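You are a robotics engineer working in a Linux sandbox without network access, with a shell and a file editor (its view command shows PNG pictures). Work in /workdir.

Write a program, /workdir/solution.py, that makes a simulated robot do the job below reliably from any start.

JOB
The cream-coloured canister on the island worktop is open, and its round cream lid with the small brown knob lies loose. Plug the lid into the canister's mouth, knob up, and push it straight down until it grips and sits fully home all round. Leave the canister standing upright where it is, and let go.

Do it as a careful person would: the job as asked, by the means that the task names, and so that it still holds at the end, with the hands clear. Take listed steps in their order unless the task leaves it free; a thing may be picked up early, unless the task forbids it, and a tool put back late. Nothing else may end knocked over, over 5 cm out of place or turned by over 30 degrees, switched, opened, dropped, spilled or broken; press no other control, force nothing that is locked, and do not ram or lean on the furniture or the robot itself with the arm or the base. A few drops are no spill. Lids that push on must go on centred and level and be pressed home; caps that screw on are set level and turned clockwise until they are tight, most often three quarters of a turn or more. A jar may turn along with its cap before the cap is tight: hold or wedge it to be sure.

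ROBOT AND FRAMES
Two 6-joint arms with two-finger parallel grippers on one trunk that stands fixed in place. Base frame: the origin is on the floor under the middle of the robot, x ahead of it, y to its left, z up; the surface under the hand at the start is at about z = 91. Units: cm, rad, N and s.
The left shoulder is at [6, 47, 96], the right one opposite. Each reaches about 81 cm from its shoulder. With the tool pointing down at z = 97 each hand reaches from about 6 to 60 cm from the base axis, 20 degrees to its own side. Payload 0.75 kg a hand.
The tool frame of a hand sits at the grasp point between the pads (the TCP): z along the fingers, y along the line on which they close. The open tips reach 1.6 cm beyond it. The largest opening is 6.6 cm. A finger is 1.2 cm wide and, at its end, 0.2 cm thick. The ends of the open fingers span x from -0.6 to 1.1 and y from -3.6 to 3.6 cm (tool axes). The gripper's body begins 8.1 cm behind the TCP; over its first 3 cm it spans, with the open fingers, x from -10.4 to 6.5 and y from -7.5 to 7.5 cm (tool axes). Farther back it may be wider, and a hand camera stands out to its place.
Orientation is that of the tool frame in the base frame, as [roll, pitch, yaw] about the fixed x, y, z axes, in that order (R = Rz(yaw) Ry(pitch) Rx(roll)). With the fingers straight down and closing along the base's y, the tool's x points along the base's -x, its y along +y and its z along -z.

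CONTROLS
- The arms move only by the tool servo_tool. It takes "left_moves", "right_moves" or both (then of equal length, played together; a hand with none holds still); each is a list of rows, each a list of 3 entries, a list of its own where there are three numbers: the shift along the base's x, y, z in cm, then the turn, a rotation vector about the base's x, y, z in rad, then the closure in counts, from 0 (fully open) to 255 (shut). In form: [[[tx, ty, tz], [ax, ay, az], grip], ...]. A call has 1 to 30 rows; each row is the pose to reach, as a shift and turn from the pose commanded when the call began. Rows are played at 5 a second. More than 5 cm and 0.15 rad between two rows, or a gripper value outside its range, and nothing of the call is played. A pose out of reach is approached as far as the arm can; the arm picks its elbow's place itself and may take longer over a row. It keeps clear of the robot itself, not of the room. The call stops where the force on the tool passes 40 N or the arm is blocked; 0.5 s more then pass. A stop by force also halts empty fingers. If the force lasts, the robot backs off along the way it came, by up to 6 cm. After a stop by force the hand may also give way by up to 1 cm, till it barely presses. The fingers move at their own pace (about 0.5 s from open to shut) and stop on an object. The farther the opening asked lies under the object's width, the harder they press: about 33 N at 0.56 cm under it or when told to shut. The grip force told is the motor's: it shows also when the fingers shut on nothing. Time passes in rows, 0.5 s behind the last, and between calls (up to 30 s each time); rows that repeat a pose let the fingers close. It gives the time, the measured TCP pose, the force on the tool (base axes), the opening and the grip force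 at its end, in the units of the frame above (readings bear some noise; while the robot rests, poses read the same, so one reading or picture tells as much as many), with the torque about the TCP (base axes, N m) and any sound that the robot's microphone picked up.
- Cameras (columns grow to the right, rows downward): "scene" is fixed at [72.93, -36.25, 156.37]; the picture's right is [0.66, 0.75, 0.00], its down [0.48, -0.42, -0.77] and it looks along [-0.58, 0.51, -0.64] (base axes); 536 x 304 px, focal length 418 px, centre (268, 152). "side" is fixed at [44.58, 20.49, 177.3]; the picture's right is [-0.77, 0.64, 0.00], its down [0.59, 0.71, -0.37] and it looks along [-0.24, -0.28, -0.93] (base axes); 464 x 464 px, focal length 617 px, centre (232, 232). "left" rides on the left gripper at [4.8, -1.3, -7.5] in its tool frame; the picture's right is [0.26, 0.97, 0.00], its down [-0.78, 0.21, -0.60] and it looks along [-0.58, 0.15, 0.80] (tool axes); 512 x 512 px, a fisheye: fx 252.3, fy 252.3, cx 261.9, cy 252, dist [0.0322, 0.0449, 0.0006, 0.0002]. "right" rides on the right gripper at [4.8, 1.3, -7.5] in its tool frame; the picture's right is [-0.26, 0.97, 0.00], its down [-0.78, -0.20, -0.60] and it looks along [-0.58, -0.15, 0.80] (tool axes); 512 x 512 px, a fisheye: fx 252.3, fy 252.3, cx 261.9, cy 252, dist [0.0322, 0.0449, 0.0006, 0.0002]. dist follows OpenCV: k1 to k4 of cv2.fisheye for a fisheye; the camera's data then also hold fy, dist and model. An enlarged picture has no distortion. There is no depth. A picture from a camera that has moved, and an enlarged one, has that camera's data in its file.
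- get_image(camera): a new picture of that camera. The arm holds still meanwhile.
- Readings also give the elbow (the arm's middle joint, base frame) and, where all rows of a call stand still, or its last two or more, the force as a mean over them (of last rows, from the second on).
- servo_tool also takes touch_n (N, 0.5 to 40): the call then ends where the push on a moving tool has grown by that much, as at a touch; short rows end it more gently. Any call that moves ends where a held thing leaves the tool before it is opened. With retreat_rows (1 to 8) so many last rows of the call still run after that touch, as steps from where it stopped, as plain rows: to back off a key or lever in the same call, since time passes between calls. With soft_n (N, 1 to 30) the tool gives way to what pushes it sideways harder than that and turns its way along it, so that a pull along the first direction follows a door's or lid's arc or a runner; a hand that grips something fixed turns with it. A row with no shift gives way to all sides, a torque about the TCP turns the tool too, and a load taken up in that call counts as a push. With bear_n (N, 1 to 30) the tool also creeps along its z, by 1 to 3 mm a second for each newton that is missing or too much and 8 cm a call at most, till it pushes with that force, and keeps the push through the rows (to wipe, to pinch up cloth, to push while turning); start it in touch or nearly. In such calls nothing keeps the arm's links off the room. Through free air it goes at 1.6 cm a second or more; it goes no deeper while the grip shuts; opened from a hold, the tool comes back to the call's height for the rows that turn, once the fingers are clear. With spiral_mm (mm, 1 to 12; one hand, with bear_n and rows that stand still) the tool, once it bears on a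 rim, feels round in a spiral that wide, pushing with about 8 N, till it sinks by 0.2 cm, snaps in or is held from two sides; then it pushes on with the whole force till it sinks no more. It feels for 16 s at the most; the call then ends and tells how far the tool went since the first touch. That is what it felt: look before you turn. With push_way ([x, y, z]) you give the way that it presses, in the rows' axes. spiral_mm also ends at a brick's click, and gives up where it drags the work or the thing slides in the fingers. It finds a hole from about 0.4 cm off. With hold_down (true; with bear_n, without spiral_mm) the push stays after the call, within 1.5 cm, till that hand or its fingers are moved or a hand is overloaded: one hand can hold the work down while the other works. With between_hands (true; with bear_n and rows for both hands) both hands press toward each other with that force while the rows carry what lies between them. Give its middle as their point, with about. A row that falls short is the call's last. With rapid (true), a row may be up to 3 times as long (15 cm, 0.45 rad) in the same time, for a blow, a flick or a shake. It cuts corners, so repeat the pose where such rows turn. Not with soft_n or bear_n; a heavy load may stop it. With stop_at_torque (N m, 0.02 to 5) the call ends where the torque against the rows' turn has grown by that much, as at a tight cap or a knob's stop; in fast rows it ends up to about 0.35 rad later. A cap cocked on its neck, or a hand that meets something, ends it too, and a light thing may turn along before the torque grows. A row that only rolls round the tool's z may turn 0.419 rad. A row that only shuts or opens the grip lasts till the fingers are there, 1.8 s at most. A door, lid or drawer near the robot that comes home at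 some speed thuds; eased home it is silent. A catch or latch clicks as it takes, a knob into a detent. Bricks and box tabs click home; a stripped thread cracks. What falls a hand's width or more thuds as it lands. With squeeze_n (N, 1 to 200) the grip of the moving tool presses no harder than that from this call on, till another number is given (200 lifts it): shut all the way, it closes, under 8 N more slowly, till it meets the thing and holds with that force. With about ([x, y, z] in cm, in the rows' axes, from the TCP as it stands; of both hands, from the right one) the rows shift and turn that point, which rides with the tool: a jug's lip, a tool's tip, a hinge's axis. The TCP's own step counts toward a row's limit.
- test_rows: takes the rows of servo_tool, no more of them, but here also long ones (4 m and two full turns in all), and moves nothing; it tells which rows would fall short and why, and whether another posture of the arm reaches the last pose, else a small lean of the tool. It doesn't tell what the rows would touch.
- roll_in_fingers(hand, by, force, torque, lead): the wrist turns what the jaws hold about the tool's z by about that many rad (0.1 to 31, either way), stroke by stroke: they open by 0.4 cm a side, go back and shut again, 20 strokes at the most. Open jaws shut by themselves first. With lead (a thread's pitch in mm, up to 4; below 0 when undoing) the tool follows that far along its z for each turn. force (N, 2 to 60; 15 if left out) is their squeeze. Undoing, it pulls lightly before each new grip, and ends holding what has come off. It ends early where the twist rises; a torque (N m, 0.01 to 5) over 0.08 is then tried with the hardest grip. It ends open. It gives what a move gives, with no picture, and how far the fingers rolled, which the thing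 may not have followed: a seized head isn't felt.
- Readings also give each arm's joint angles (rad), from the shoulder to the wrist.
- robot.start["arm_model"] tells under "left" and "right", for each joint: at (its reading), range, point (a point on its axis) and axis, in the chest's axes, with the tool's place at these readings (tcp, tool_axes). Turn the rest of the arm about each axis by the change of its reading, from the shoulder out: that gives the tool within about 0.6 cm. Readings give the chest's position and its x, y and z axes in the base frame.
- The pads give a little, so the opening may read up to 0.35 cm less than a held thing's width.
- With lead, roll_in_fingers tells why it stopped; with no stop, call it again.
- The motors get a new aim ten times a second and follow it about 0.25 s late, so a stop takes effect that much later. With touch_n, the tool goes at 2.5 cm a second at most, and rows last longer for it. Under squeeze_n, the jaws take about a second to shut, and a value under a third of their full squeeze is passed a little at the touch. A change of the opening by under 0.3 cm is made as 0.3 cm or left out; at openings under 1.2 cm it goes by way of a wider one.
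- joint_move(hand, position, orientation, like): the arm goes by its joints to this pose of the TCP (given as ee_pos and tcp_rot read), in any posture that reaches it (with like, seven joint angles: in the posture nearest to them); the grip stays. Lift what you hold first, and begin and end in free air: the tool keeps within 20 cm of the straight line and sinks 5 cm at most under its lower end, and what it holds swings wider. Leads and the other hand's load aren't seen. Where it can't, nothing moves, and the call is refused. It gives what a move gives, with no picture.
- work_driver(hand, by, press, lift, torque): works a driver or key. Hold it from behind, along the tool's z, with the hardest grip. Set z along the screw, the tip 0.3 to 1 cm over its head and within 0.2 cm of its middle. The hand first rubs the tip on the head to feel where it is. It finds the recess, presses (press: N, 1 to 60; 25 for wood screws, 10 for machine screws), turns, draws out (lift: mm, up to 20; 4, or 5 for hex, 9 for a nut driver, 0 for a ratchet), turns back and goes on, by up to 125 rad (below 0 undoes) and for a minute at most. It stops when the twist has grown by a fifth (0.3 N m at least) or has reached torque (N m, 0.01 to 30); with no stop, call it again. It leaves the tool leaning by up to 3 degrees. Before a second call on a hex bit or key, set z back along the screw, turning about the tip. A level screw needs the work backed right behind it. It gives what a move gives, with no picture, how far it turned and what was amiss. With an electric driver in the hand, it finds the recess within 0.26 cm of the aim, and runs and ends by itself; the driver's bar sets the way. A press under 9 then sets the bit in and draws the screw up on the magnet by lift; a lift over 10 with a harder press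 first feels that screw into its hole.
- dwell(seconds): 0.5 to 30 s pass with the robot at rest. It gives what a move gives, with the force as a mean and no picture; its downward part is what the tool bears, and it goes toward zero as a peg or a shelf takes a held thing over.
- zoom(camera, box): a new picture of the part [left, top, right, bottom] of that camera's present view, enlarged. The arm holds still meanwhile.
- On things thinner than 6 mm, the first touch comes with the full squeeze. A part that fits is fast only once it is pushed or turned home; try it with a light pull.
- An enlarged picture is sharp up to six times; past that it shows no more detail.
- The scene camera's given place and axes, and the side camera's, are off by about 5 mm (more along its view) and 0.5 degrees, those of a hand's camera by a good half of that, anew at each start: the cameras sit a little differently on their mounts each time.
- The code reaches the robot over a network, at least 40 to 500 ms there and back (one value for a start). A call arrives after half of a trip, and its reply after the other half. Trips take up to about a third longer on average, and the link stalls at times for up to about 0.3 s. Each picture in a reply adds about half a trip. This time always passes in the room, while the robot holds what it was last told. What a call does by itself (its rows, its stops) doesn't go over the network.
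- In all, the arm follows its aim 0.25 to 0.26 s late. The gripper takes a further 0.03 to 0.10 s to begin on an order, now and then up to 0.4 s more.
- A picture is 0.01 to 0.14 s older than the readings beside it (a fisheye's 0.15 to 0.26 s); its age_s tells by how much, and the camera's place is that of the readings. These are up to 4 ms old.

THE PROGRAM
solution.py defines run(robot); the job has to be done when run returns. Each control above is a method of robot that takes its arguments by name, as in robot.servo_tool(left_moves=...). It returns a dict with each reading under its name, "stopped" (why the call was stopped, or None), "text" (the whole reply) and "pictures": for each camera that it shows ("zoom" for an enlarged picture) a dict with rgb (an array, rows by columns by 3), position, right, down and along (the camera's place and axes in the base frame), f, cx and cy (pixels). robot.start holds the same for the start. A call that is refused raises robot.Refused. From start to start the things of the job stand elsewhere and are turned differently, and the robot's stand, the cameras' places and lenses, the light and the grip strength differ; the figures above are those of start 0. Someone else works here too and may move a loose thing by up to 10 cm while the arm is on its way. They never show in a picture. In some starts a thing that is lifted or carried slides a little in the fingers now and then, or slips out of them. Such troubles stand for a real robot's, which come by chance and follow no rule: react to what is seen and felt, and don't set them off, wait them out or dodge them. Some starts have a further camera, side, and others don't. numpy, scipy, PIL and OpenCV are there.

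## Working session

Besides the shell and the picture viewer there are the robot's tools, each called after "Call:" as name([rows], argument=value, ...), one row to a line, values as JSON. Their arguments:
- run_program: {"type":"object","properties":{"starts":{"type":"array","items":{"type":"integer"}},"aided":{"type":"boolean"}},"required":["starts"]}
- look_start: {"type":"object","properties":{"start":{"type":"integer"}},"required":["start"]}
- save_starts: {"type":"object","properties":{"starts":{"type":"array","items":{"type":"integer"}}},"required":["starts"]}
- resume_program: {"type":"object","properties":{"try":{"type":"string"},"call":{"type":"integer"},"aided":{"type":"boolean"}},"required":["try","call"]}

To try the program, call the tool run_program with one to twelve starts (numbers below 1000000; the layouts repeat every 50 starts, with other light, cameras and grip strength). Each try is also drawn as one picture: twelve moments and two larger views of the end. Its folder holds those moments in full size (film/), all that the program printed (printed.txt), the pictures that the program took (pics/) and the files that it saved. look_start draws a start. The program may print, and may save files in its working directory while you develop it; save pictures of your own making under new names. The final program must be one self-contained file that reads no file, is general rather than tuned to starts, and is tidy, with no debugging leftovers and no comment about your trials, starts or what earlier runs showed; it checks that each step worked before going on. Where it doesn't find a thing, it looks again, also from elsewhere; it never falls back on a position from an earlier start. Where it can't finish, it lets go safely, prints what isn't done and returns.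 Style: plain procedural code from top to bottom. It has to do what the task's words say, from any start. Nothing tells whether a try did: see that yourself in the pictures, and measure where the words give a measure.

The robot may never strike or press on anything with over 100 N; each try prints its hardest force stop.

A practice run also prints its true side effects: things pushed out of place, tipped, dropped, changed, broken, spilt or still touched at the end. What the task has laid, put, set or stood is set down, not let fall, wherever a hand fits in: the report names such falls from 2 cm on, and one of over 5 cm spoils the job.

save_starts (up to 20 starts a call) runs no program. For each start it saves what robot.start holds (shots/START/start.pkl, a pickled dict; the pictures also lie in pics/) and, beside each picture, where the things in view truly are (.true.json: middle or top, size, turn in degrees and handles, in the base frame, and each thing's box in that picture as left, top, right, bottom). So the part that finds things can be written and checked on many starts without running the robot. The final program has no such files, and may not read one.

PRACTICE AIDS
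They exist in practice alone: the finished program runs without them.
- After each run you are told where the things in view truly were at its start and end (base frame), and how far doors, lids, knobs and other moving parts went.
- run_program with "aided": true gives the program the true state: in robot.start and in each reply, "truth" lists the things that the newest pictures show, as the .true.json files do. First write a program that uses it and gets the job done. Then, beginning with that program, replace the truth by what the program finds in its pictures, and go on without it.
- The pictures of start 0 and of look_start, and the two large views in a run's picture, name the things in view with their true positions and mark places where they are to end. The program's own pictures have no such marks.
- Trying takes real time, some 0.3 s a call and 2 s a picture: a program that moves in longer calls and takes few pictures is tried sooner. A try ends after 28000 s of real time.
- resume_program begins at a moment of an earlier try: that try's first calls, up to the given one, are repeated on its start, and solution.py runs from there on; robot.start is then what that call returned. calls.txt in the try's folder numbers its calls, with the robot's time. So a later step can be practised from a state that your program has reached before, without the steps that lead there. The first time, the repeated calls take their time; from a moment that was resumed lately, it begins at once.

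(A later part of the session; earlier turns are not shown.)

View /workdir/my/sc0.png

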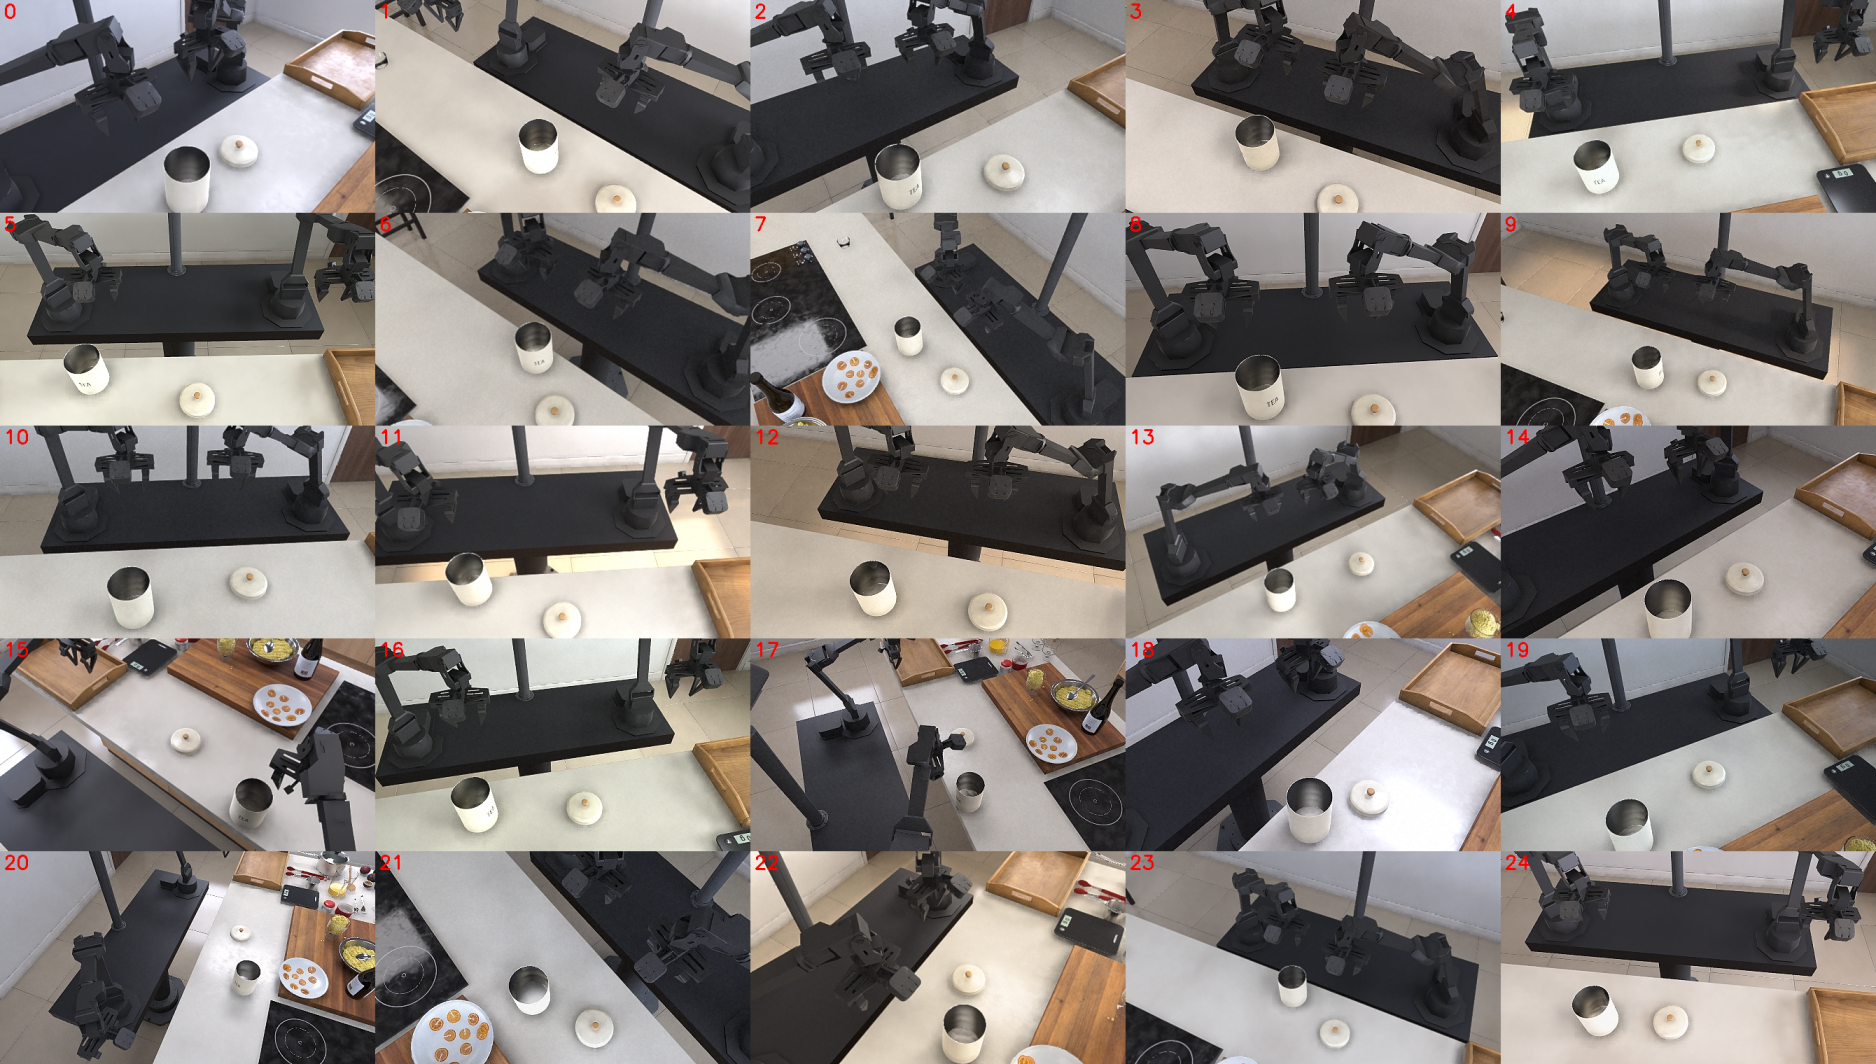

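View /workdir/my/si0.png

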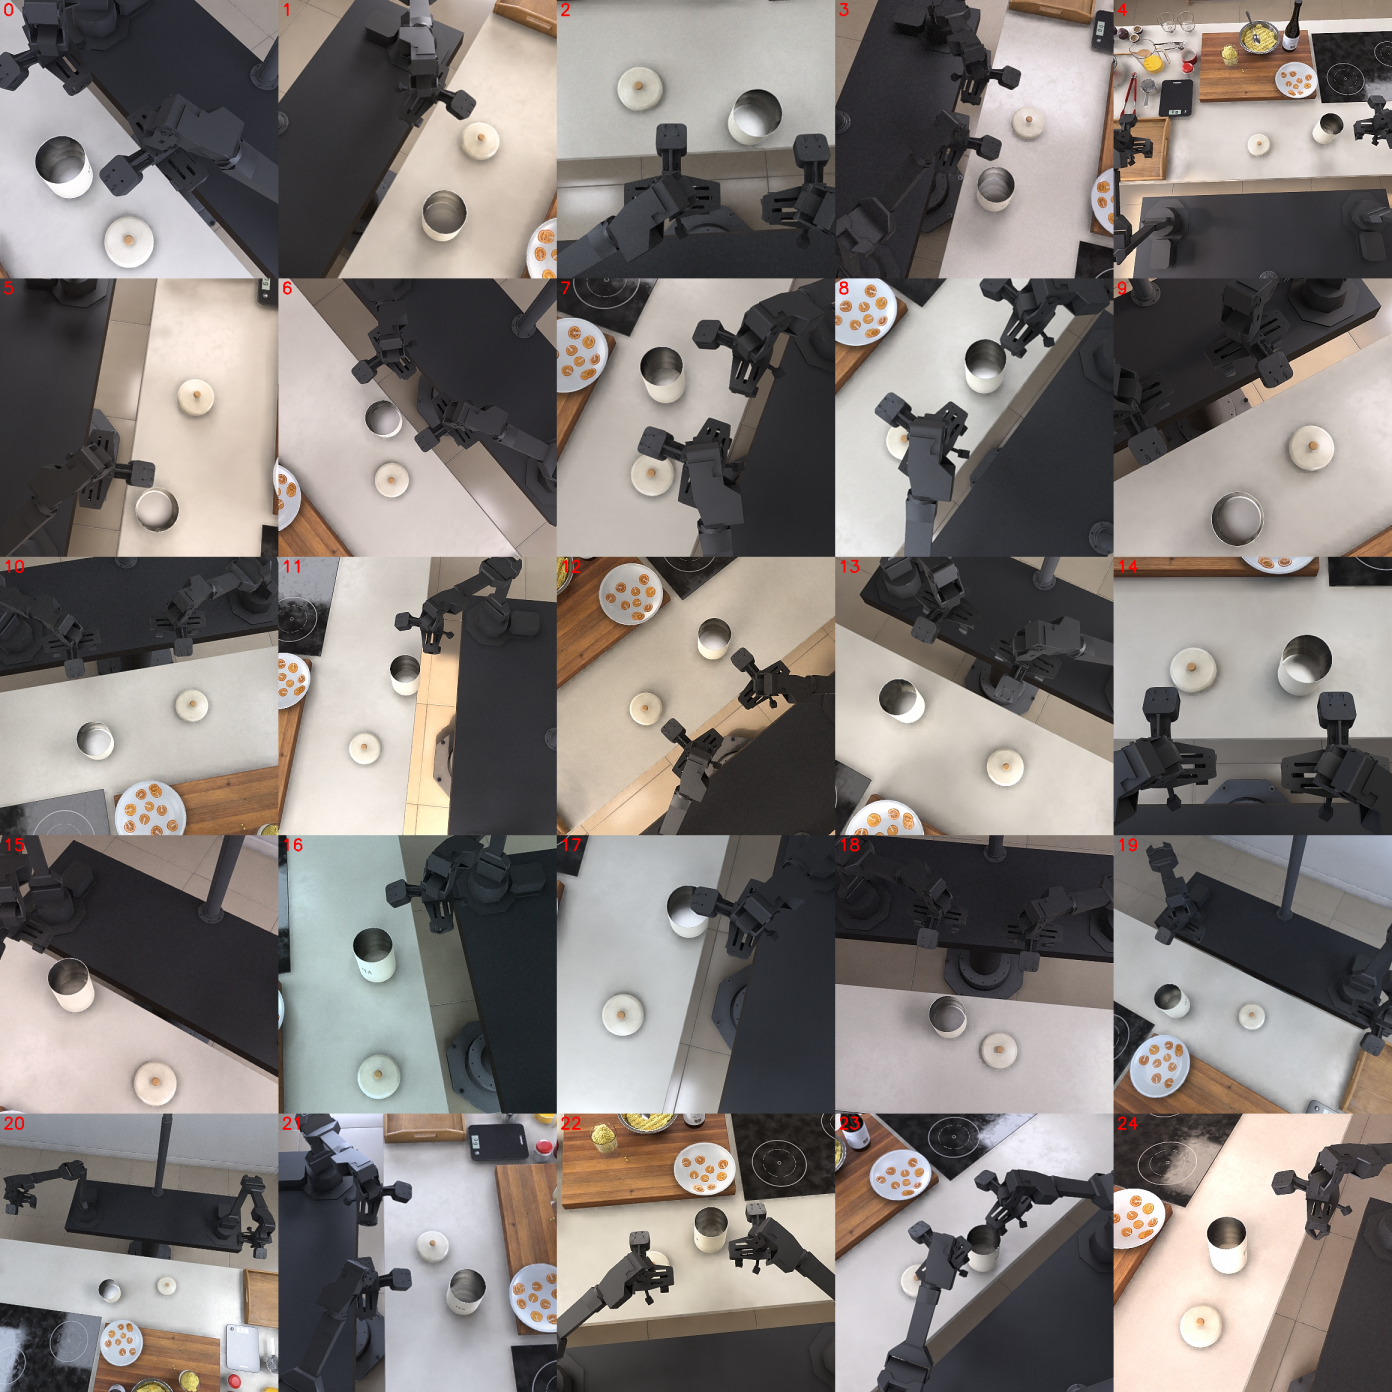

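View /workdir/my/sc1.png

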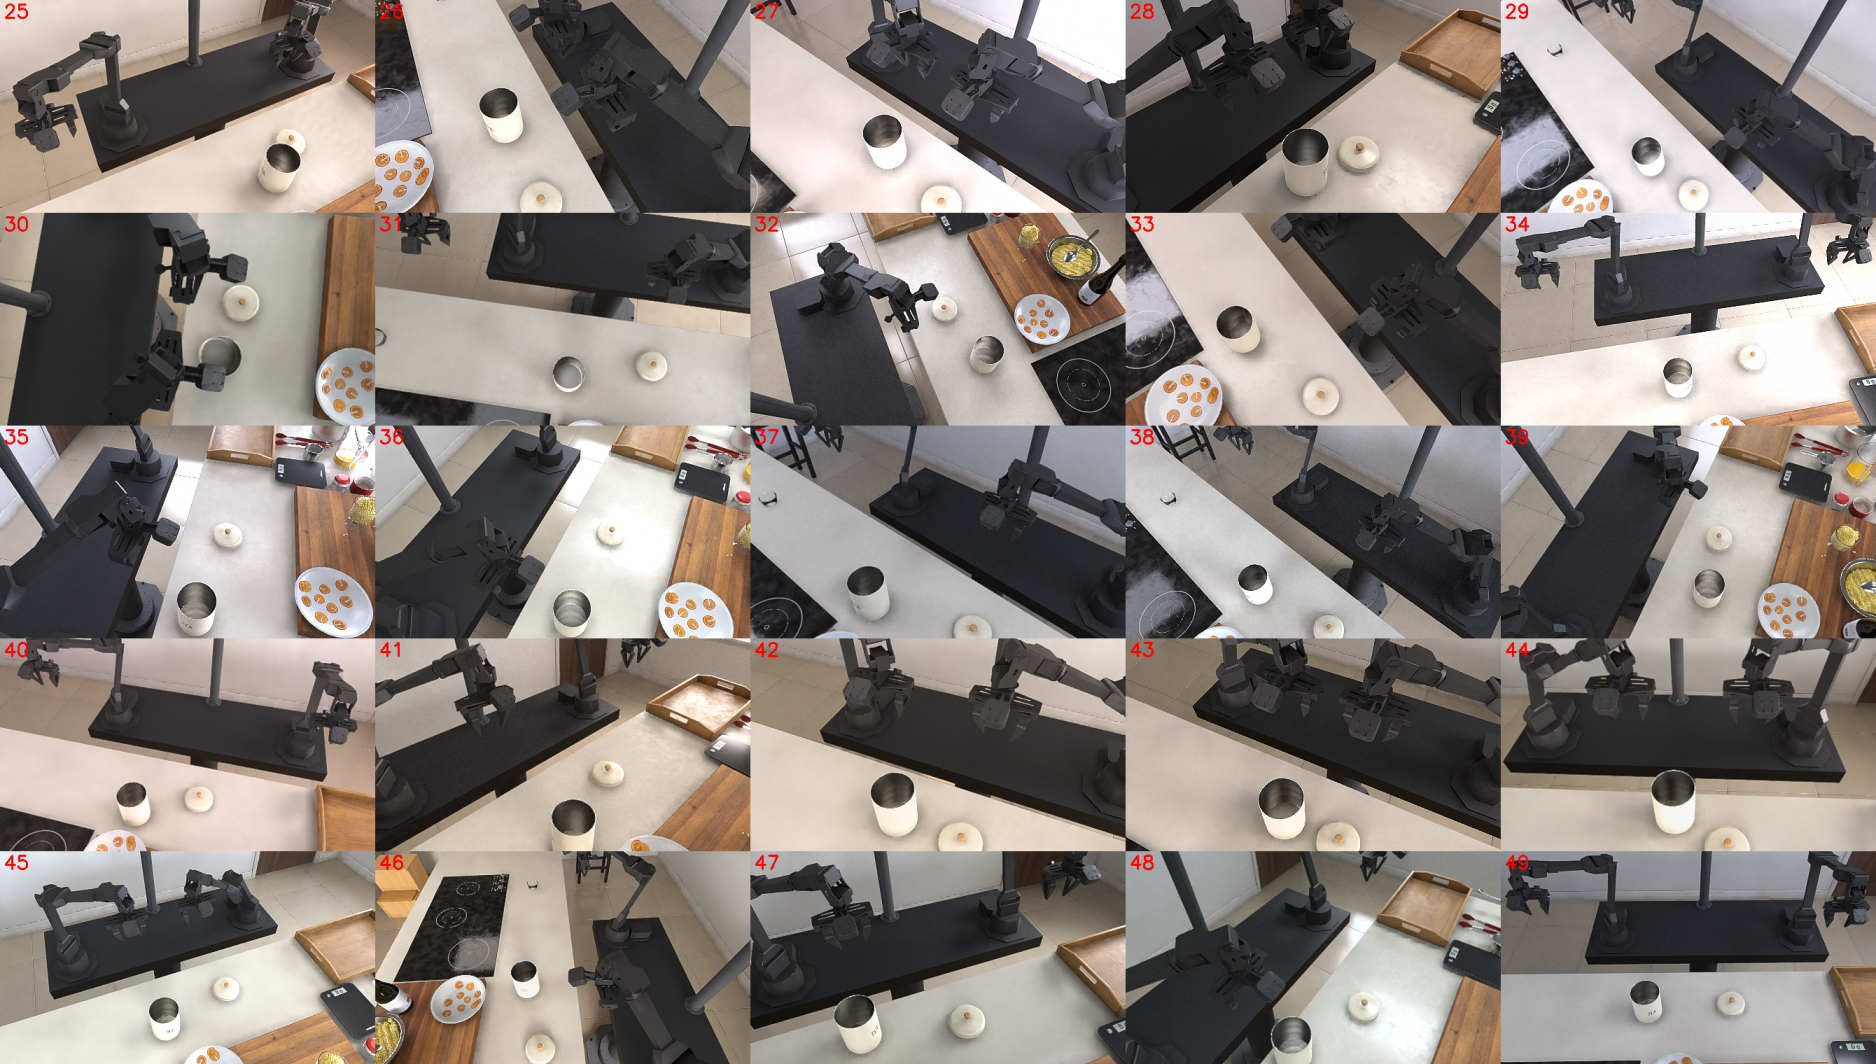

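```bash
cd /workdir; cat shots/4/pics/000_scene.true.json; echo; cat shots/20/pics/000_scene.true.json; echo
cat > solution.py <<'E'
import numpy as np, cv2
def run(robot):
    s=robot.start
    def save(n,p): cv2.imwrite(n+'.png',p['rgb'][:,:,::-1])
    for cam,box in [('scene',[305,180,380,255]),('scene',[215,195,320,300]),('side',[165,355,265,455]),('side',[50,220,165,335]),('left',[220,175,320,275]),('right',[430,105,512,200])]:
        r=robot.zoom(camera=cam,box=box)
        p=r['pictures']['zoom']
        print(cam,{k:(v if k!='rgb' else v.shape) for k,v in p.items()})
        print(r['text'])
    r=robot.test_rows(left_moves=[[[20,-20,-5],[0,0,0],0],[[30,-30,-5],[0,0,0],0],[[15,-35,-5],[0,0,0],0]])
    print(r)
    r=robot.test_rows(right_moves=[[[20,35,-20],[0,0,0],0],[[24,35,-20],[0,0,0],0],[[10,39,-20],[0,0,0],0]])
    print(r)
E
```

```text
{"time_s": 0.0, "things": [{"name": "canister", "centre": [44.9, -30.5, 97.7], "size": [10.6, 10.6, 13.5], "yaw": 96.0, "tilt": 0, "foot_top_z": [91.0, 104.5], "box": [103, 200, 169, 277]}, {"name": "wooden tray", "centre": [39.8, 69.5, 94.1], "size": [46.0, 31.0, 6.2], "yaw": -90.0, "tilt": 0, "foot_top_z": [91.0, 97.2], "handles": [[39.8, 91.9, 96.6], [39.8, 47.0, 96.6]], "box": [425, 116, 536, 236]}, {"name": "kitchen scale tare button", "centre": [58.9, 39.0, 92.9], "handles": [[58.9, 39.0, 93.1]], "moves": "slides", "axis": [0.0, 0.0, -1.0], "now": -0.0, "shut_open": [0.0, 0.2], "box": [461, 248, 470, 255]}, {"name": "candied orange slice", "centre": [66.0, -20.3, 96.3], "size": [3.3, 3.4, 0.3], "yaw": -53.0, "tilt": 22, "foot_top_z": [95.3, 97.3]}, {"name": "candied orange slice", "centre": [65.0, -16.1, 97.1], "size": [3.1, 3.2, 0.3], "yaw": 80.0, "tilt": 25, "foot_top_z": [96.2, 98.1]}, {"name": "candied orange slice",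 "centre": [70.0, -24.4, 96.1], "size": [3.7, 3.7, 0.3], "yaw": -92.0, "tilt": 16, "foot_top_z": [95.3, 96.9]}, {"name": "candied orange slice", "centre": [66.2, -15.5, 96.4], "size": [3.6, 3.6, 0.3], "yaw": 18.0, "tilt": 25, "foot_top_z": [95.2, 97.6]}, {"name": "kitchen scale", "centre": [67.5, 44.5, 91.9], "size": [17.0, 22.0, 1.8], "yaw": -90.0, "tilt": 0, "foot_top_z": [91.0, 92.8], "box": [451, 234, 536, 304]}]}
{"time_s": 0.0, "things": [{"name": "canister", "centre": [58.5, -19.0, 97.7], "size": [10.6, 10.6, 13.5], "yaw": -31.0, "tilt": 0, "foot_top_z": [91.0, 104.5], "box": [331, 155, 373, 206]}, {"name": "wooden tray", "centre": [49.8, 79.5, 94.1], "size": [46.0, 31.0, 6.2], "yaw": -90.0, "tilt": 0, "foot_top_z": [91.0, 97.2], "handles": [[49.8, 101.9, 96.6], [49.8, 57.0, 96.6]], "box": [332, 0, 414, 58]}]}
```

Call:
run_program(starts=[0], aided=true)

```text
start 0: the program ran to its end; ended at 2 s after 8 calls; force stops 0; side effects: none; picture: runs/004_start0/film.png
truly, at the start (base frame, cm): canister middle [41.3, -8.8, 97.7], turned -125.0 degrees; lid middle [40.0, 12.0, 93.2], turned 180.0 degrees; candied orange slice middle [65.0, -6.1, 97.1], turned 80.0 degrees; candied orange slice middle [66.0, -10.3, 96.3], turned -53.0 degrees; candied orange slice middle [70.0, -14.4, 96.1], turned -92.0 degrees; candied orange slice middle [70.0, -8.5, 95.6], turned -118.0 degrees
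truly, at the end (base frame, cm): canister middle [41.3, -8.8, 97.7], turned -125.0 degrees; lid middle [40.0, 12.0, 93.2], turned 180.0 degrees; candied orange slice middle [65.0, -6.1, 97.1], turned 80.0 degrees; candied orange slice middle [66.0, -10.3, 96.3], turned -53.0 degrees; candied orange slice middle [70.0, -14.4, 96.1], turned -92.0 degrees; candied orange slice middle [70.0, -8.5, 95.6], turned -118.0 degrees
stopped': None, 'text': 'left hand would fall short: row 1, 2, 3 (row 1: joint 5 at its end (1 is at the shoulder); short by 27.6 cm and 0.0 rad; no clear posture reaches the last pose from here)', 'left hand would fall short': 'row 1, 2, 3 (row 1: joint 5 at its end (1 is at the shoulder); short by 27.6 cm and 0.0 rad; no clear posture reaches the last pose from here)', 'truth': [{'name': 'canister', 'centre': [41.3, -8.8, 97.7], 'size': [10.6, 10.6, 13.5], 'yaw': -125.0, 'tilt': 0, 'foot_top_z': [91.0, 104.5]}, {'name': 'lid', 'centre': [40.0, 12.0, 93.2], 'size': [11.2, 11.2, 4.4], 'yaw': 180.0, 'tilt': 0, 'foot_top_z': [91.0, 95.4], 'handles': [[40.0, 12.0, 94.9]]}, {'name': 'candied orange slice', 'centre': [65.0, -6.1, 97.1], 'size': [3.1, 3.2, 0.3], 'yaw': 80.0, 'tilt': 25, 'foot_top_z': [96.2, 98.1]}, {'name': 'candied orange slice', 'centre': [66.0, -10.3, 96.3], 'size': [3.3, 3.4, 0.3], 'yaw': -53.0, 'tilt': 22, 'foot_top_z': [95.3, 97.3]}, {'name': 'candied orange slice', 'centre': [70.0, -14.4, 96.1], 'size': [3.7, 3.7, 0.3], 'yaw': -92.0, 'tilt': 16, 'foot_top_z': [95.3, 96.9]}, {'name': 'candied orange slice', 'centre': [70.0, -8.5, 95.6], 'size': [3.0, 3.0, 0.3], 'yaw': -118.0, 'tilt': 0, 'foot_top_z': [95.5, 95.8]}], 'pictures': {}}
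{'stopped': None, 'text': 'right hand would fall short: row 1, 2, 3 (row 1: the arm is stretched; short by 31.7 cm and 0.0 rad; no clear posture reaches the last pose from here)', 'right hand would fall short': 'row 1, 2, 3 (row 1: the arm is stretched; short by 31.7 cm and 0.0 rad; no clear posture reaches the last pose from here)', 'truth': [{'name': 'canister', 'centre': [41.3, -8.8, 97.7], 'size': [10.6, 10.6, 13.5], 'yaw': -125.0, 'tilt': 0, 'foot_top_z': [91.0, 104.5]}, {'name': 'lid', 'centre': [40.0, 12.0, 93.2], 'size': [11.2, 11.2, 4.4], 'yaw': 180.0, 'tilt': 0, 'foot_top_z': [91.0, 95.4], 'handles': [[40.0, 12.0, 94.9]]}, {'name': 'candied orange slice', 'centre': [65.0, -6.1, 97.1], 'size': [3.1, 3.2, 0.3], 'yaw': 80.0, 'tilt': 25, 'foot_top_z': [96.2, 98.1]}, {'name': 'candied orange slice', 'centre': [66.0, -10.3, 96.3], 'size': [3.3, 3.4, 0.3], 'yaw': -53.0, 'tilt': 22, 'foot_top_z': [95.3, 97.3]}, {'name': 'candied orange slice', 'centre': [70.0, -14.4, 96.1], 'size': [3.7, 3.7, 0.3], 'yaw': -92.0, 'tilt': 16, 'foot_top_z': [95.3, 96.9]}, {'name': 'candied orange slice', 'centre': [70.0, -8.5, 95.6], 'size': [3.0, 3.0, 0.3], 'yaw': -118.0, 'tilt': 0, 'foot_top_z': [95.5, 95.8]}], 'pictures': {}}
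```

```bash
cd /workdir; ls -R runs/004_start0 | head -50; cat runs/004_start0/printed.txt | cut -c1-400 | head -40; python3 -c "
import cv2,glob,numpy as np
fs=sorted(glob.glob('runs/004_start0/pics/*zoom*.png'))
ims=[cv2.imread(f) for f in fs]
print([i.shape for i in ims])
ims=[cv2.resize(i,(600,600)) for i in ims]
cv2.imwrite('my/z.png',np.vstack([np.hstack(ims[:3]),np.hstack(ims[3:6])]))
"
```

```text
runs/004_start0:
calls.txt
film
film.png
pics
printed.txt
solution.py

runs/004_start0/film:
00_0s.png
01_0s.png
02_0s.png
03_0s.png
04_0s.png
05_0s.png
06_2s.png
07_2s.png
08_2s.png
09_2s.png
10_2s.png
11_2s.png

runs/004_start0/pics:
000_left.json
000_left.png
000_right.json
000_right.png
000_scene.json
000_scene.png
000_side.json
000_side.png
001_zoom.json
001_zoom.png
002_zoom.json
002_zoom.png
003_zoom.json
003_zoom.png
004_zoom.json
004_zoom.png
005_zoom.json
005_zoom.png
006_zoom.json
006_zoom.png
scene {'position': array([ 72.93, -36.25, 156.37]), 'right': array([0.6613, 0.7501, 0.    ]), 'down': array([ 0.4815, -0.4245, -0.7668]), 'along': array([-0.5752,  0.5071, -0.6419]), 'f': 1692.7, 'cx': -34.0, 'cy': -113.5, 'age_s': 0.113, 'rgb': (304, 536, 3)}
4.05 times; it has an f, cx and cy of its own
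scene {'position': array([ 72.93, -36.25, 156.37]), 'right': array([0.6613, 0.7501, 0.    ]), 'down': array([ 0.4815, -0.4245, -0.7668]), 'along': array([-0.5752,  0.5071, -0.6419]), 'f': 1209.1, 'cx': 269.4, 'cy': -124.5, 'age_s': 0.065, 'rgb': (304, 536, 3)}
2.90 times; it has an f, cx and cy of its own
side {'position': array([ 44.58,  20.49, 177.3 ]), 'right': array([-0.7695,  0.6386,  0.    ]), 'down': array([ 0.5932,  0.7149, -0.3701]), 'along': array([-0.2364, -0.2848, -0.929 ]), 'f': 2861.6, 'cx': 310.9, 'cy': -570.7, 'age_s': 0.08, 'rgb': (464, 464, 3)}
4.64 times; it has an f, cx and cy of its own
side {'position': array([ 44.58,  20.49, 177.3 ]), 'right': array([-0.7695,  0.6386,  0.    ]), 'down': array([ 0.5932,  0.7149, -0.3701]), 'along': array([-0.2364, -0.2848, -0.929 ]), 'f': 2488.3, 'cx': 734.3, 'cy': 48.4, 'age_s': 0.103, 'rgb': (464, 464, 3)}
4.03 times; it has an f, cx and cy of its own
left {'position': array([ 23.26,   6.41, 122.61]), 'right': array([-0.2547,  0.9669,  0.014 ]), 'down': array([0.7793, 0.1967, 0.5949]), 'along': array([ 0.5726,  0.1624, -0.8037]), 'f': 1239.8, 'cx': 213.6, 'cy': 395.9, 'age_s': 0.238, 'rgb': (512, 512, 3)}
4.91 times; it has an f, cx and cy of its own
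right {'position': array([ 26.32, -15.76, 122.62]), 'right': array([ 0.2544,  0.967 , -0.0095]), 'down': array([ 0.7796, -0.1992,  0.5938]), 'along': array([ 0.5724, -0.1585, -0.8046]), 'f': 692.4, 'cx': -535.6, 'cy': 646.4, 'age_s': 0.214, 'rgb': (512, 512, 3)}
2.74 times; it has an f, cx and cy of its own
{'stopped': None, 'text': 'left hand would fall short: row 1, 2, 3 (row 1: joint 5 at its end (1 is at the shoulder); short by 27.6 cm and 0.0 rad; no clear posture reaches the last pose from here)', 'left hand would fall short': 'row 1, 2, 3 (row 1: joint 5 at its end (1 is at the shoulder); short by 27.6 cm and 0.0 rad; no clear posture reaches the last pose from here)', 'truth': [{'name': 'cani
{'stopped': None, 'text': 'right hand would fall short: row 1, 2, 3 (row 1: the arm is stretched; short by 31.7 cm and 0.0 rad; no clear posture reaches the last pose from here)', 'right hand would fall short': 'row 1, 2, 3 (row 1: the arm is stretched; short by 31.7 cm and 0.0 rad; no clear posture reaches the last pose from here)', 'truth': [{'name': 'canister', 'centre': [41.3, -8.8, 97.7], 'si
[(304, 536, 3), (304, 536, 3), (464, 464, 3), (464, 464, 3), (512, 512, 3), (512, 512, 3)]
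```

View /workdir/my/z.png

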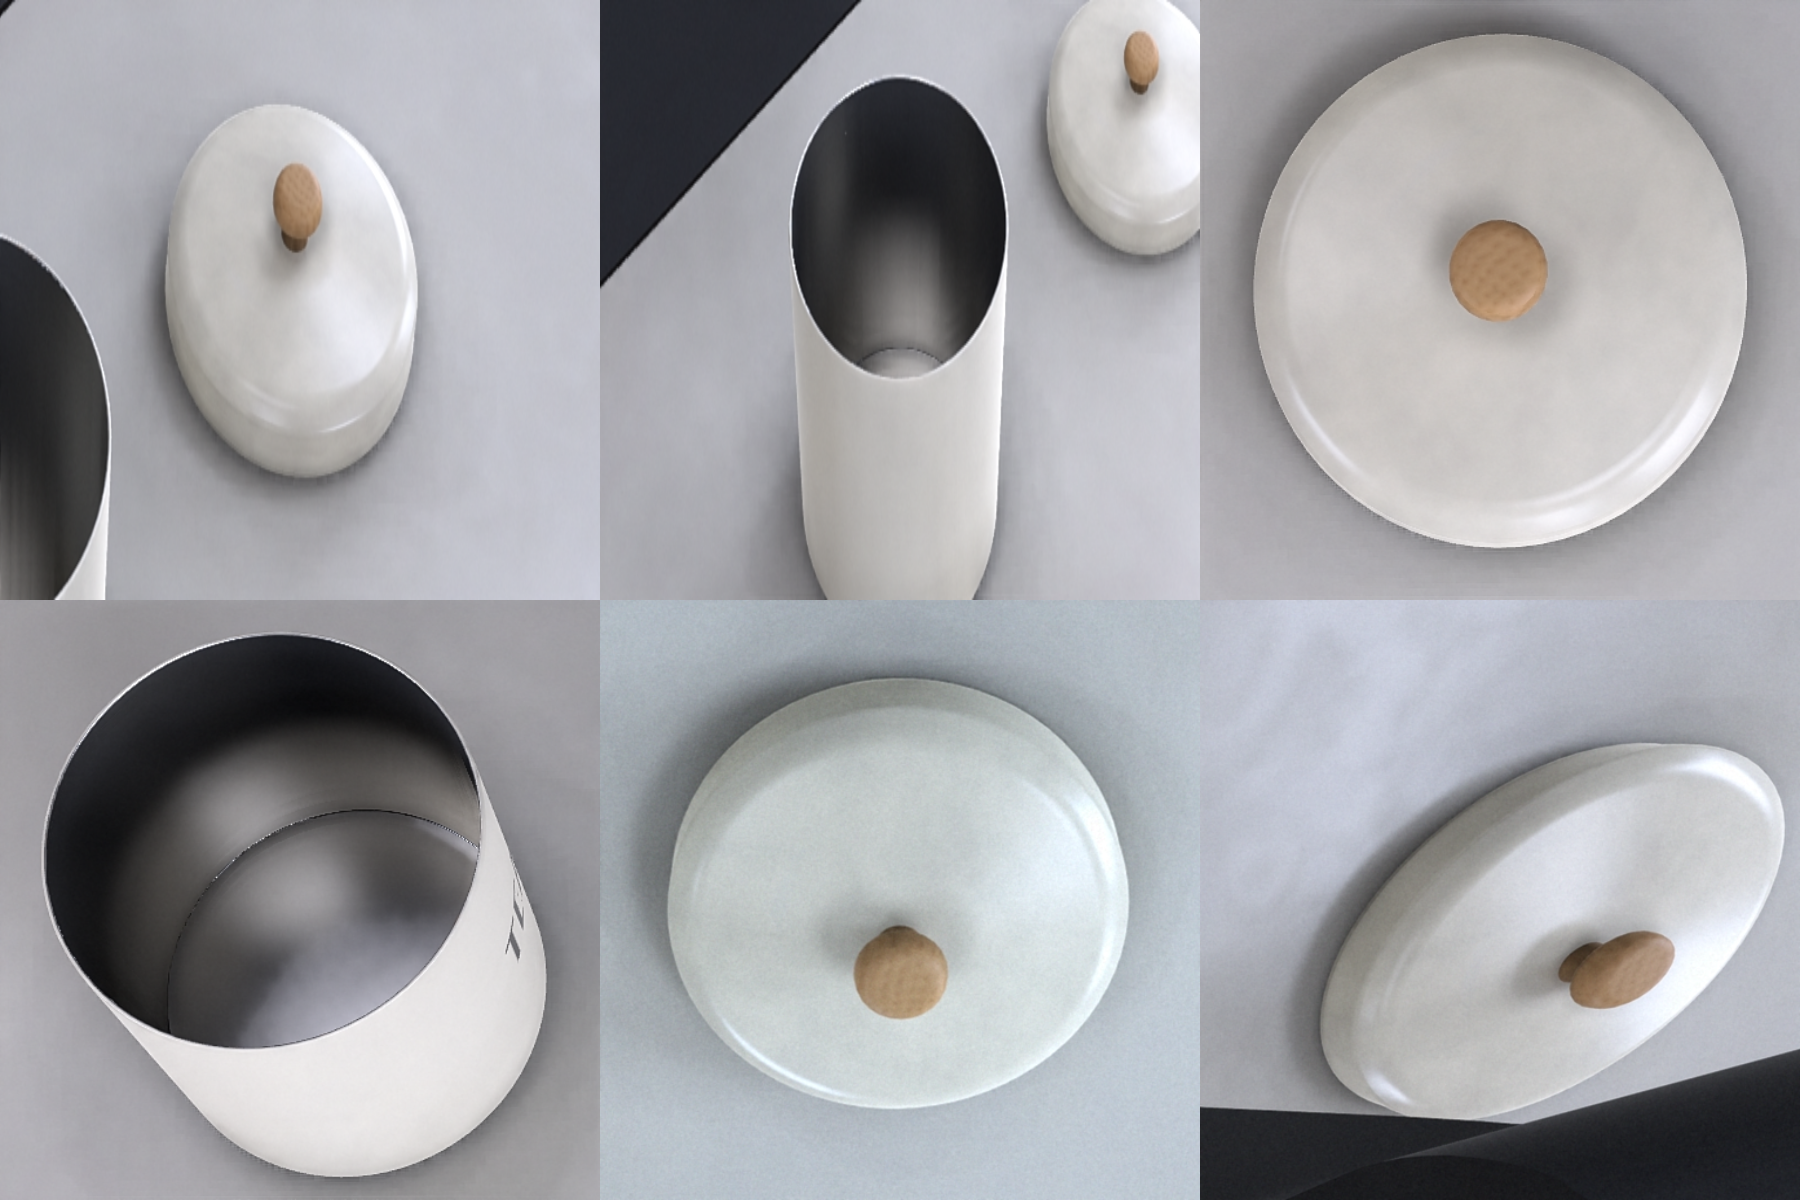

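```bash
cd /workdir; cat > reach.py <<'E'
import pickle,json,glob,os
import numpy as np
def mintilt(d,z,maxr=57.5):
    for t in range(0,91):
        th=np.radians(t)
        r=d-20*np.sin(th);h=z-96+20*np.cos(th)
        D=np.hypot(r,h)
        if D>maxr: continue
        a=np.arccos((30**2+D*D-30.58**2)/(2*30*D))
        el=np.arctan2(h,r)-a
        if el+np.pi/2-th<2.15: return t
    return 99
for i in range(50):
    th={}
    for f in glob.glob(f'shots/{i}/pics/*.true.json'):
        for t in json.load(open(f))['things']: th.setdefault(t['name'],t)
    c=np.array(th['canister']['centre'][:2]);l=np.array(th.get('lid',{'centre':[50,10]})['centre'][:2])
    L=np.array([6,47]);R=np.array([6,-47])
    f=lambda p,s,z:'%4.1f/%2d'%(np.linalg.norm(p-s),mintilt(np.linalg.norm(p-s),z))
    print(i,c,l,'canR',f(c,R,112),'canL',f(c,L,112),'lidL',f(l,L,97),'lidR',f(l,R,97))
E
python3 reach.py
```

```text
0 [41.3 -8.8] [40. 12.] canR 52.0/19 canL 66.0/53 lidL 48.8/ 0 lidR 68.1/41
1 [40.6 -3.7] [40. 22.] canR 55.4/27 canL 61.4/41 lidL 42.2/ 0 lidR 76.9/79
2 [44.9 -9.7] [55. 17.] canR 53.9/24 canL 68.8/61 lidL 57.5/11 lidR 80.6/99
3 [ 39.1 -14.3] [45. 12.] canR 46.5/ 5 canL 69.7/64 lidL 52.4/ 0 lidR 70.7/49
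4 [ 44.9 -30.5] [50 10] canR 42.3/ 0 canL 86.7/99 lidL 57.5/12 lidR 72.0/54
5 [ 42.  -27.1] [50.  7.] canR 41.1/ 0 canL 82.4/99 lidL 59.5/17 lidR 69.7/46
6 [39.3 -4. ] [50. 12.] canR 54.4/25 canL 60.9/40 lidL 56.2/ 8 lidR 73.6/60
7 [ 46.4 -12.1] [40. 12.] canR 53.4/22 canL 71.6/71 lidL 48.8/ 0 lidR 68.1/41
8 [ 34.1 -16. ] [40. 12.] canR 41.8/ 0 canL 69.0/62 lidL 48.8/ 0 lidR 68.1/41
9 [51.1 -6.5] [45. 17.] canR 60.6/39 canL 70.0/65 lidL 49.2/ 0 lidR 74.9/66
10 [ 52.3 -21.6] [45. 12.] canR 52.8/21 canL 82.8/99 lidL 52.4/ 0 lidR 70.7/49
11 [ 38.1 -14.6] [50. 12.] canR 45.6/ 3 canL 69.5/63 lidL 56.2/ 8 lidR 73.6/60
12 [ 52.9 -20.1] [50. 12.] canR 54.1/24 canL 81.9/99 lidL 56.2/ 8 lidR 73.6/60
13 [ 47.4 -18.8] [50. 17.] canR 50.1/14 canL 77.7/99 lidL 53.3/ 0 lidR 77.7/99
14 [ 49.  -13.7] [50. 12.] canR 54.4/25 canL 74.4/84 lidL 56.2/ 8 lidR 73.6/60
15 [ 30.  -20.1] [40. 12.] canR 36.1/ 0 canL 71.3/69 lidL 48.8/ 0 lidR 68.1/41
16 [ 46.6 -19.9] [50. 12.] canR 48.8/11 canL 78.3/99 lidL 56.2/ 8 lidR 73.6/60
17 [ 39.  -17.8] [50. 12.] canR 44.1/ 0 canL 72.7/75 lidL 56.2/ 8 lidR 73.6/60
18 [47.4 -9.3] [55.  7.] canR 56.0/28 canL 69.9/65 lidL 63.3/27 lidR 72.9/57
19 [ 51.  -18.5] [40. 12.] canR 53.3/22 canL 79.5/99 lidL 48.8/ 0 lidR 68.1/41
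20 [ 58.5 -19. ] [50 10] canR 59.5/37 canL 84.3/99 lidL 57.5/12 lidR 72.0/54
21 [53.8 -6.5] [45. 12.] canR 62.7/44 canL 71.7/71 lidL 52.4/ 0 lidR 70.7/49
22 [48.8 -8. ] [40. 12.] canR 57.9/33 canL 69.7/64 lidL 48.8/ 0 lidR 68.1/41
23 [31.7 -9.3] [40. 12.] canR 45.6/ 3 canL 61.9/42 lidL 48.8/ 0 lidR 68.1/41
24 [ 51.7 -15.2] [50.  7.] canR 55.7/28 canL 77.2/99 lidL 59.5/17 lidR 69.7/46
25 [54.2 -6.8] [45.  7.] canR 62.8/45 canL 72.2/73 lidL 55.9/ 7 lidR 66.6/36
26 [45.9 -9.1] [45. 17.] canR 55.0/26 canL 68.8/61 lidL 49.2/ 0 lidR 74.9/66
27 [ 41.8 -10.3] [45. 12.] canR 51.3/17 canL 67.6/57 lidL 52.4/ 0 lidR 70.7/49
28 [39.8 -3. ] [45. 12.] canR 55.5/27 canL 60.4/39 lidL 52.4/ 0 lidR 70.7/49
29 [ 54.3 -13.4] [50.  7.] canR 58.8/35 canL 77.3/99 lidL 59.5/17 lidR 69.7/46
30 [39.4 -9.6] [45.  7.] canR 50.1/14 canL 65.7/52 lidL 55.9/ 7 lidR 66.6/36
31 [ 58.5 -17.9] [50. 12.] canR 60.0/38 canL 83.5/99 lidL 56.2/ 8 lidR 73.6/60
32 [50.9 -8.6] [45. 17.] canR 59.1/36 canL 71.5/70 lidL 49.2/ 0 lidR 74.9/66
33 [ 59.3 -18.2] [50. 12.] canR 60.6/39 canL 84.2/99 lidL 56.2/ 8 lidR 73.6/60
34 [ 61.2 -24.8] [50 10] canR 59.5/37 canL 90.6/99 lidL 57.5/12 lidR 72.0/54
35 [ 44.8 -25.5] [50.  7.] canR 44.4/ 0 canL 82.2/99 lidL 59.5/17 lidR 69.7/46
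36 [ 49.2 -24. ] [50 10] canR 48.9/11 canL 83.1/99 lidL 57.5/12 lidR 72.0/54
37 [ 56.7 -12.9] [45. 17.] canR 61.1/41 canL 78.5/99 lidL 49.2/ 0 lidR 74.9/66
38 [ 61.9 -18.3] [55. 12.] canR 62.8/45 canL 86.0/99 lidL 60.2/19 lidR 76.7/77
39 [ 48.9 -11.5] [45. 12.] canR 55.7/28 canL 72.5/74 lidL 52.4/ 0 lidR 70.7/49
40 [ 61.9 -14.8] [50 10] canR 64.5/49 canL 83.3/99 lidL 57.5/12 lidR 72.0/54
41 [ 61.9 -15.5] [50. 12.] canR 64.2/48 canL 83.9/99 lidL 56.2/ 8 lidR 73.6/60
42 [ 44.4 -11. ] [45.  7.] canR 52.6/21 canL 69.6/63 lidL 55.9/ 7 lidR 66.6/36
43 [45.3 -3.1] [45. 12.] canR 58.9/35 canL 63.7/47 lidL 52.4/ 0 lidR 70.7/49
44 [41.2  3.4] [50. 17.] canR 61.5/41 canL 56.0/29 lidL 53.3/ 0 lidR 77.7/99
45 [ 57.5 -17.1] [50. 12.] canR 59.6/37 canL 82.2/99 lidL 56.2/ 8 lidR 73.6/60
46 [ 55.7 -10.1] [50. 17.] canR 61.9/43 canL 75.7/99 lidL 53.3/ 0 lidR 77.7/99
47 [ 43.6 -23.6] [50.  7.] canR 44.3/ 0 canL 80.0/99 lidL 59.5/17 lidR 69.7/46
48 [ 40.2 -19.1] [50.  7.] canR 44.1/ 0 canL 74.4/84 lidL 59.5/17 lidR 69.7/46
49 [ 52.4 -25.7] [50 10] canR 51.1/17 canL 86.2/99 lidL 57.5/12 lidR 72.0/54
```

```bash
cd /workdir; cat > lib0.py <<'E'
import numpy as np, cv2, pickle
from scipy.spatial.transform import Rotation as Rot
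SH={'left':np.array([6.,47,96]),'right':np.array([6.,-47,96])}
S={}
LOG=[]
def note(r):
    if 'left_ee_pos' in r: S['r']=r
    return r
def pose(h):
    r=S['r']
    return np.array(r[h+'_ee_pos']),Rot.from_euler('xyz',r[h+'_tcp_rot']).as_matrix()
def aim(h,p,tilt,dyaw=0):
    d=np.array(p[:2])-SH[h][:2];a=np.arctan2(d[1],d[0])+np.radians(dyaw);t=np.radians(tilt)
    z=np.array([np.sin(t)*np.cos(a),np.sin(t)*np.sin(a),-np.cos(t)]);y=np.array([-np.sin(a),np.cos(a),0])
    return np.column_stack([np.cross(y,z),y,z])
def rows(h,p,R,g,step=3.0,n=None):
    p0,R0=pose(h)
    d=np.array(p)-p0;w=Rot.from_matrix(R@R0.T).as_rotvec()
    if n is None: n=int(np.clip(np.ceil(max(np.linalg.norm(d)/step,np.linalg.norm(w)/0.1)),2,30))
    return [[(d*k/n).tolist(),(w*k/n).tolist(),g] for k in range(1,n+1)]
def tr(name):
    for t in S['r'].get('truth',[]):
        if t['name']==name: return t
def show(h,tag=''):
    r=S['r'];l=tr('lid') or {};c=tr('canister') or {}
    print(tag,'t',r['t'],'stop',r['stopped'],h,r[h+'_ee_pos'],r[h+'_tcp_rot'],'F',r[h+'_ft_force'],'w',r[h+'_gripper_width'],r[h+'_grasp_force'],'| lid',l.get('centre'),l.get('tilt'),l.get('handles'),'can',c.get('centre'),c.get('tilt'),r.get('sound',''))
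def go(robot,h,p,R,g,step=3.0,tag='',**k):
    r=note(robot.servo_tool(**{h+'_moves':rows(h,p,R,g,step)},**k));show(h,tag);return r
def rel(robot,h,d,g,n=2,tag='',hold=0,**k):
    rs=[[(np.array(d)*i/n).tolist(),[0,0,0],g] for i in range(1,n+1)]
    rs+=[rs[-1]]*hold
    r=note(robot.servo_tool(**{h+'_moves':rs},**k));show(h,tag);return r
def proj(pic,P):
    d=np.atleast_2d(P)-pic['position']
    x,y,z=d@pic['right'],d@pic['down'],d@pic['along']
    if pic.get('model')=='fisheye':
        rr=np.hypot(x,y)+1e-9;t=np.arctan2(rr,z);k=pic['dist']
        td=t*(1+k[0]*t**2+k[1]*t**4+k[2]*t**6+k[3]*t**8)
        return np.column_stack([pic['cx']+pic['f']*td*x/rr,pic['cy']+pic['fy']*td*y/rr])
    return np.column_stack([pic['cx']+pic['f']*x/z,pic['cy']+pic['f']*y/z])
def zoom_at(robot,cam,P,half):
    pic=robot.start['pictures'][cam]
    u=proj(pic,P)[0];s=half*pic['f']/np.linalg.norm(np.array(P)-pic['position'])
    H,W=pic['rgb'].shape[:2]
    box=[int(max(0,u[0]-s)),int(max(0,u[1]-s)),int(min(W,u[0]+s)),int(min(H,u[1]+s))]
    return robot.zoom(camera=cam,box=box)
E
cat > exp1.py <<'E'
def run(robot):
    S['r']=robot.start
    lid=np.array(tr('lid')['handles'][0]);can=np.array(tr('canister')['centre'])
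    h='left'
    R=aim(h,lid,35)
    r=go(robot,h,lid-R[:,2]*10+[0,0,2],R,0)
    print(r['text']);print(list(r['pictures']))
    go(robot,h,lid-R[:,2]*10+[0,0,2],R,0)
    robot.get_image(camera='left')
    go(robot,h,lid-R[:,2]*5+[0,0,1],R,0)
    go(robot,h,lid-R[:,2]*5+[0,0,1],R,0)
    robot.get_image(camera='left')
    zoom_at(robot,'scene',lid,8);zoom_at(robot,'side',lid,8)
    go(robot,h,lid-R[:,2]*1+[0,0,.5],R,0,step=1)
    go(robot,h,lid-R[:,2]*1+[0,0,.5],R,0,step=1)
    robot.get_image(camera='left')
    zoom_at(robot,'scene',lid,8);zoom_at(robot,'side',lid,8)
E
cat lib0.py exp1.py > solution.py
```

```text
(no output)
```

Call:
run_program(starts=[0], aided=true)

```text
start 0: the program ran to its end; ended at 11 s after 13 calls; force stops 0; side effects: none; picture: runs/005_start0/film.png
truly, at the start (base frame, cm): canister middle [41.3, -8.8, 97.7], turned -125.0 degrees; lid middle [40.0, 12.0, 93.2], turned 180.0 degrees; candied orange slice middle [65.0, -6.1, 97.1], turned 80.0 degrees; candied orange slice middle [66.0, -10.3, 96.3], turned -53.0 degrees; candied orange slice middle [70.0, -14.4, 96.1], turned -92.0 degrees; candied orange slice middle [70.0, -8.5, 95.6], turned -118.0 degrees
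truly, at the end (base frame, cm): canister middle [41.3, -8.8, 97.7], turned -125.0 degrees; lid middle [40.0, 12.0, 93.2], turned 180.0 degrees; candied orange slice middle [65.0, -6.1, 97.1], turned 80.0 degrees; candied orange slice middle [66.0, -10.3, 96.3], turned -53.0 degrees; candied orange slice middle [71.9, -4.8, 95.6], turned 175.0 degrees; candied orange slice middle [70.0, -8.5, 95.6], turned -118.0 degrees; white plate middle [73.1, -8.7, 96.4], turned 180.0 degrees; candied orange slice middle [76.8, -2.6, 96.3], turned 110.0 degrees; candied orange slice middle [70.0, -14.4, 96.1], turned -92.0 degrees; candied orange slice middle [73.5, -10.6, 95.6], turned -26.0 degrees; kitchen scale tare button middle [58.9, 49.0, 92.9], slid to -0.0 (shut 0.0, open 0.2); candied orange slice middle [77.8, -7.6, 95.6], turned 41.0 degrees; candied orange slice middle [74.8, -15.5, 96.2], turned -161.0 degrees
truly, parts that move: kitchen scale tare button slides from 0 (shut) to 2 (open) mm: -0 at the start, -0 to -0 on the way, -0 at the end
 t 2.8 stop None left [35.93, 16.12, 104.73] [-3.126, 0.581, 2.344] F [11.1, -12.4, 4.5] w 6.59 0.1 | lid [40.0, 12.0, 93.2] 0 [[40.0, 12.0, 94.9]] can [41.3, -8.8, 97.7] 0 
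t: 2.8
left_ee_pos: [35.93, 16.12, 104.73]
left_tcp_rot: [-3.126, 0.581, 2.344]
left_ft_force: [11.1, -12.4, 4.5]
left_wrist_torque: [0.24, 0.11, 0.0]
left_gripper_width: 6.59
left_grasp_force: 0.1
left_joint angles: [0.792, -0.115, 0.0, 1.855, 0.024, 0.82, -0.021]
left_elbow: [7.7, 45.19, 126.48]
right_ee_pos: [31.0, -17.16, 115.19]
right_tcp_rot: [-3.133, -0.007, -3.14]
right_ft_force: [-2.5, -2.9, -3.2]
right_wrist_torque: [0.18, -0.14, 0.01]
right_gripper_width: 6.59
right_grasp_force: 0.0
right_joint angles: [0.874, 0.176, 0.0, 1.03, 0.0, 1.946, 0.871]
right_elbow: [13.09, -38.48, 124.49]
left joints allow a turn about the tool's z of: [2.967, -2.967]
chest position: [0.02, 0.0, 96.01]
chest axes: [[1.0, 0.0, 0.0], [0.0, 1.0, 0.0], [0.0, 0.0, 1.0]]
[]
 t 3.9 stop None left [36.12, 16.2, 104.99] [-3.138, 0.613, 2.339] F [13.7, -11.8, 5.2] w 6.59 0.1 | lid [40.0, 12.0, 93.2] 0 [[40.0, 12.0, 94.9]] can [41.3, -8.8, 97.7] 0 
 t 5.4 stop None left [37.63, 14.39, 101.56] [-3.141, 0.646, 2.337] F [2.2, -0.5, 6.3] w 6.59 0.0 | lid [40.0, 12.0, 93.2] 0 [[40.0, 12.0, 94.9]] can [41.3, -8.8, 97.7] 0 
 t 6.7 stop None left [37.9, 14.18, 99.43] [-3.138, 0.604, 2.347] F [-4.6, 7.0, 0.8] w 6.59 0.1 | lid [40.0, 12.0, 93.2] 0 [[40.0, 12.0, 94.9]] can [41.3, -8.8, 97.7] 0 
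 t 9.3 stop None left [39.5, 12.55, 95.94] [-3.14, 0.597, 2.348] F [-10.4, 12.1, -1.0] w 6.59 0.0 | lid [40.0, 12.0, 93.2] 0 [[40.0, 12.0, 94.9]] can [41.3, -8.8, 97.7] 0 
 t 10.4 stop None left [39.76, 12.3, 96.17] [3.138, 0.616, 2.341] F [-2.7, 4.9, 2.2] w 6.59 0.0 | lid [40.0, 12.0, 93.2] 0 [[40.0, 12.0, 94.9]] can [41.3, -8.8, 97.7] 0
```

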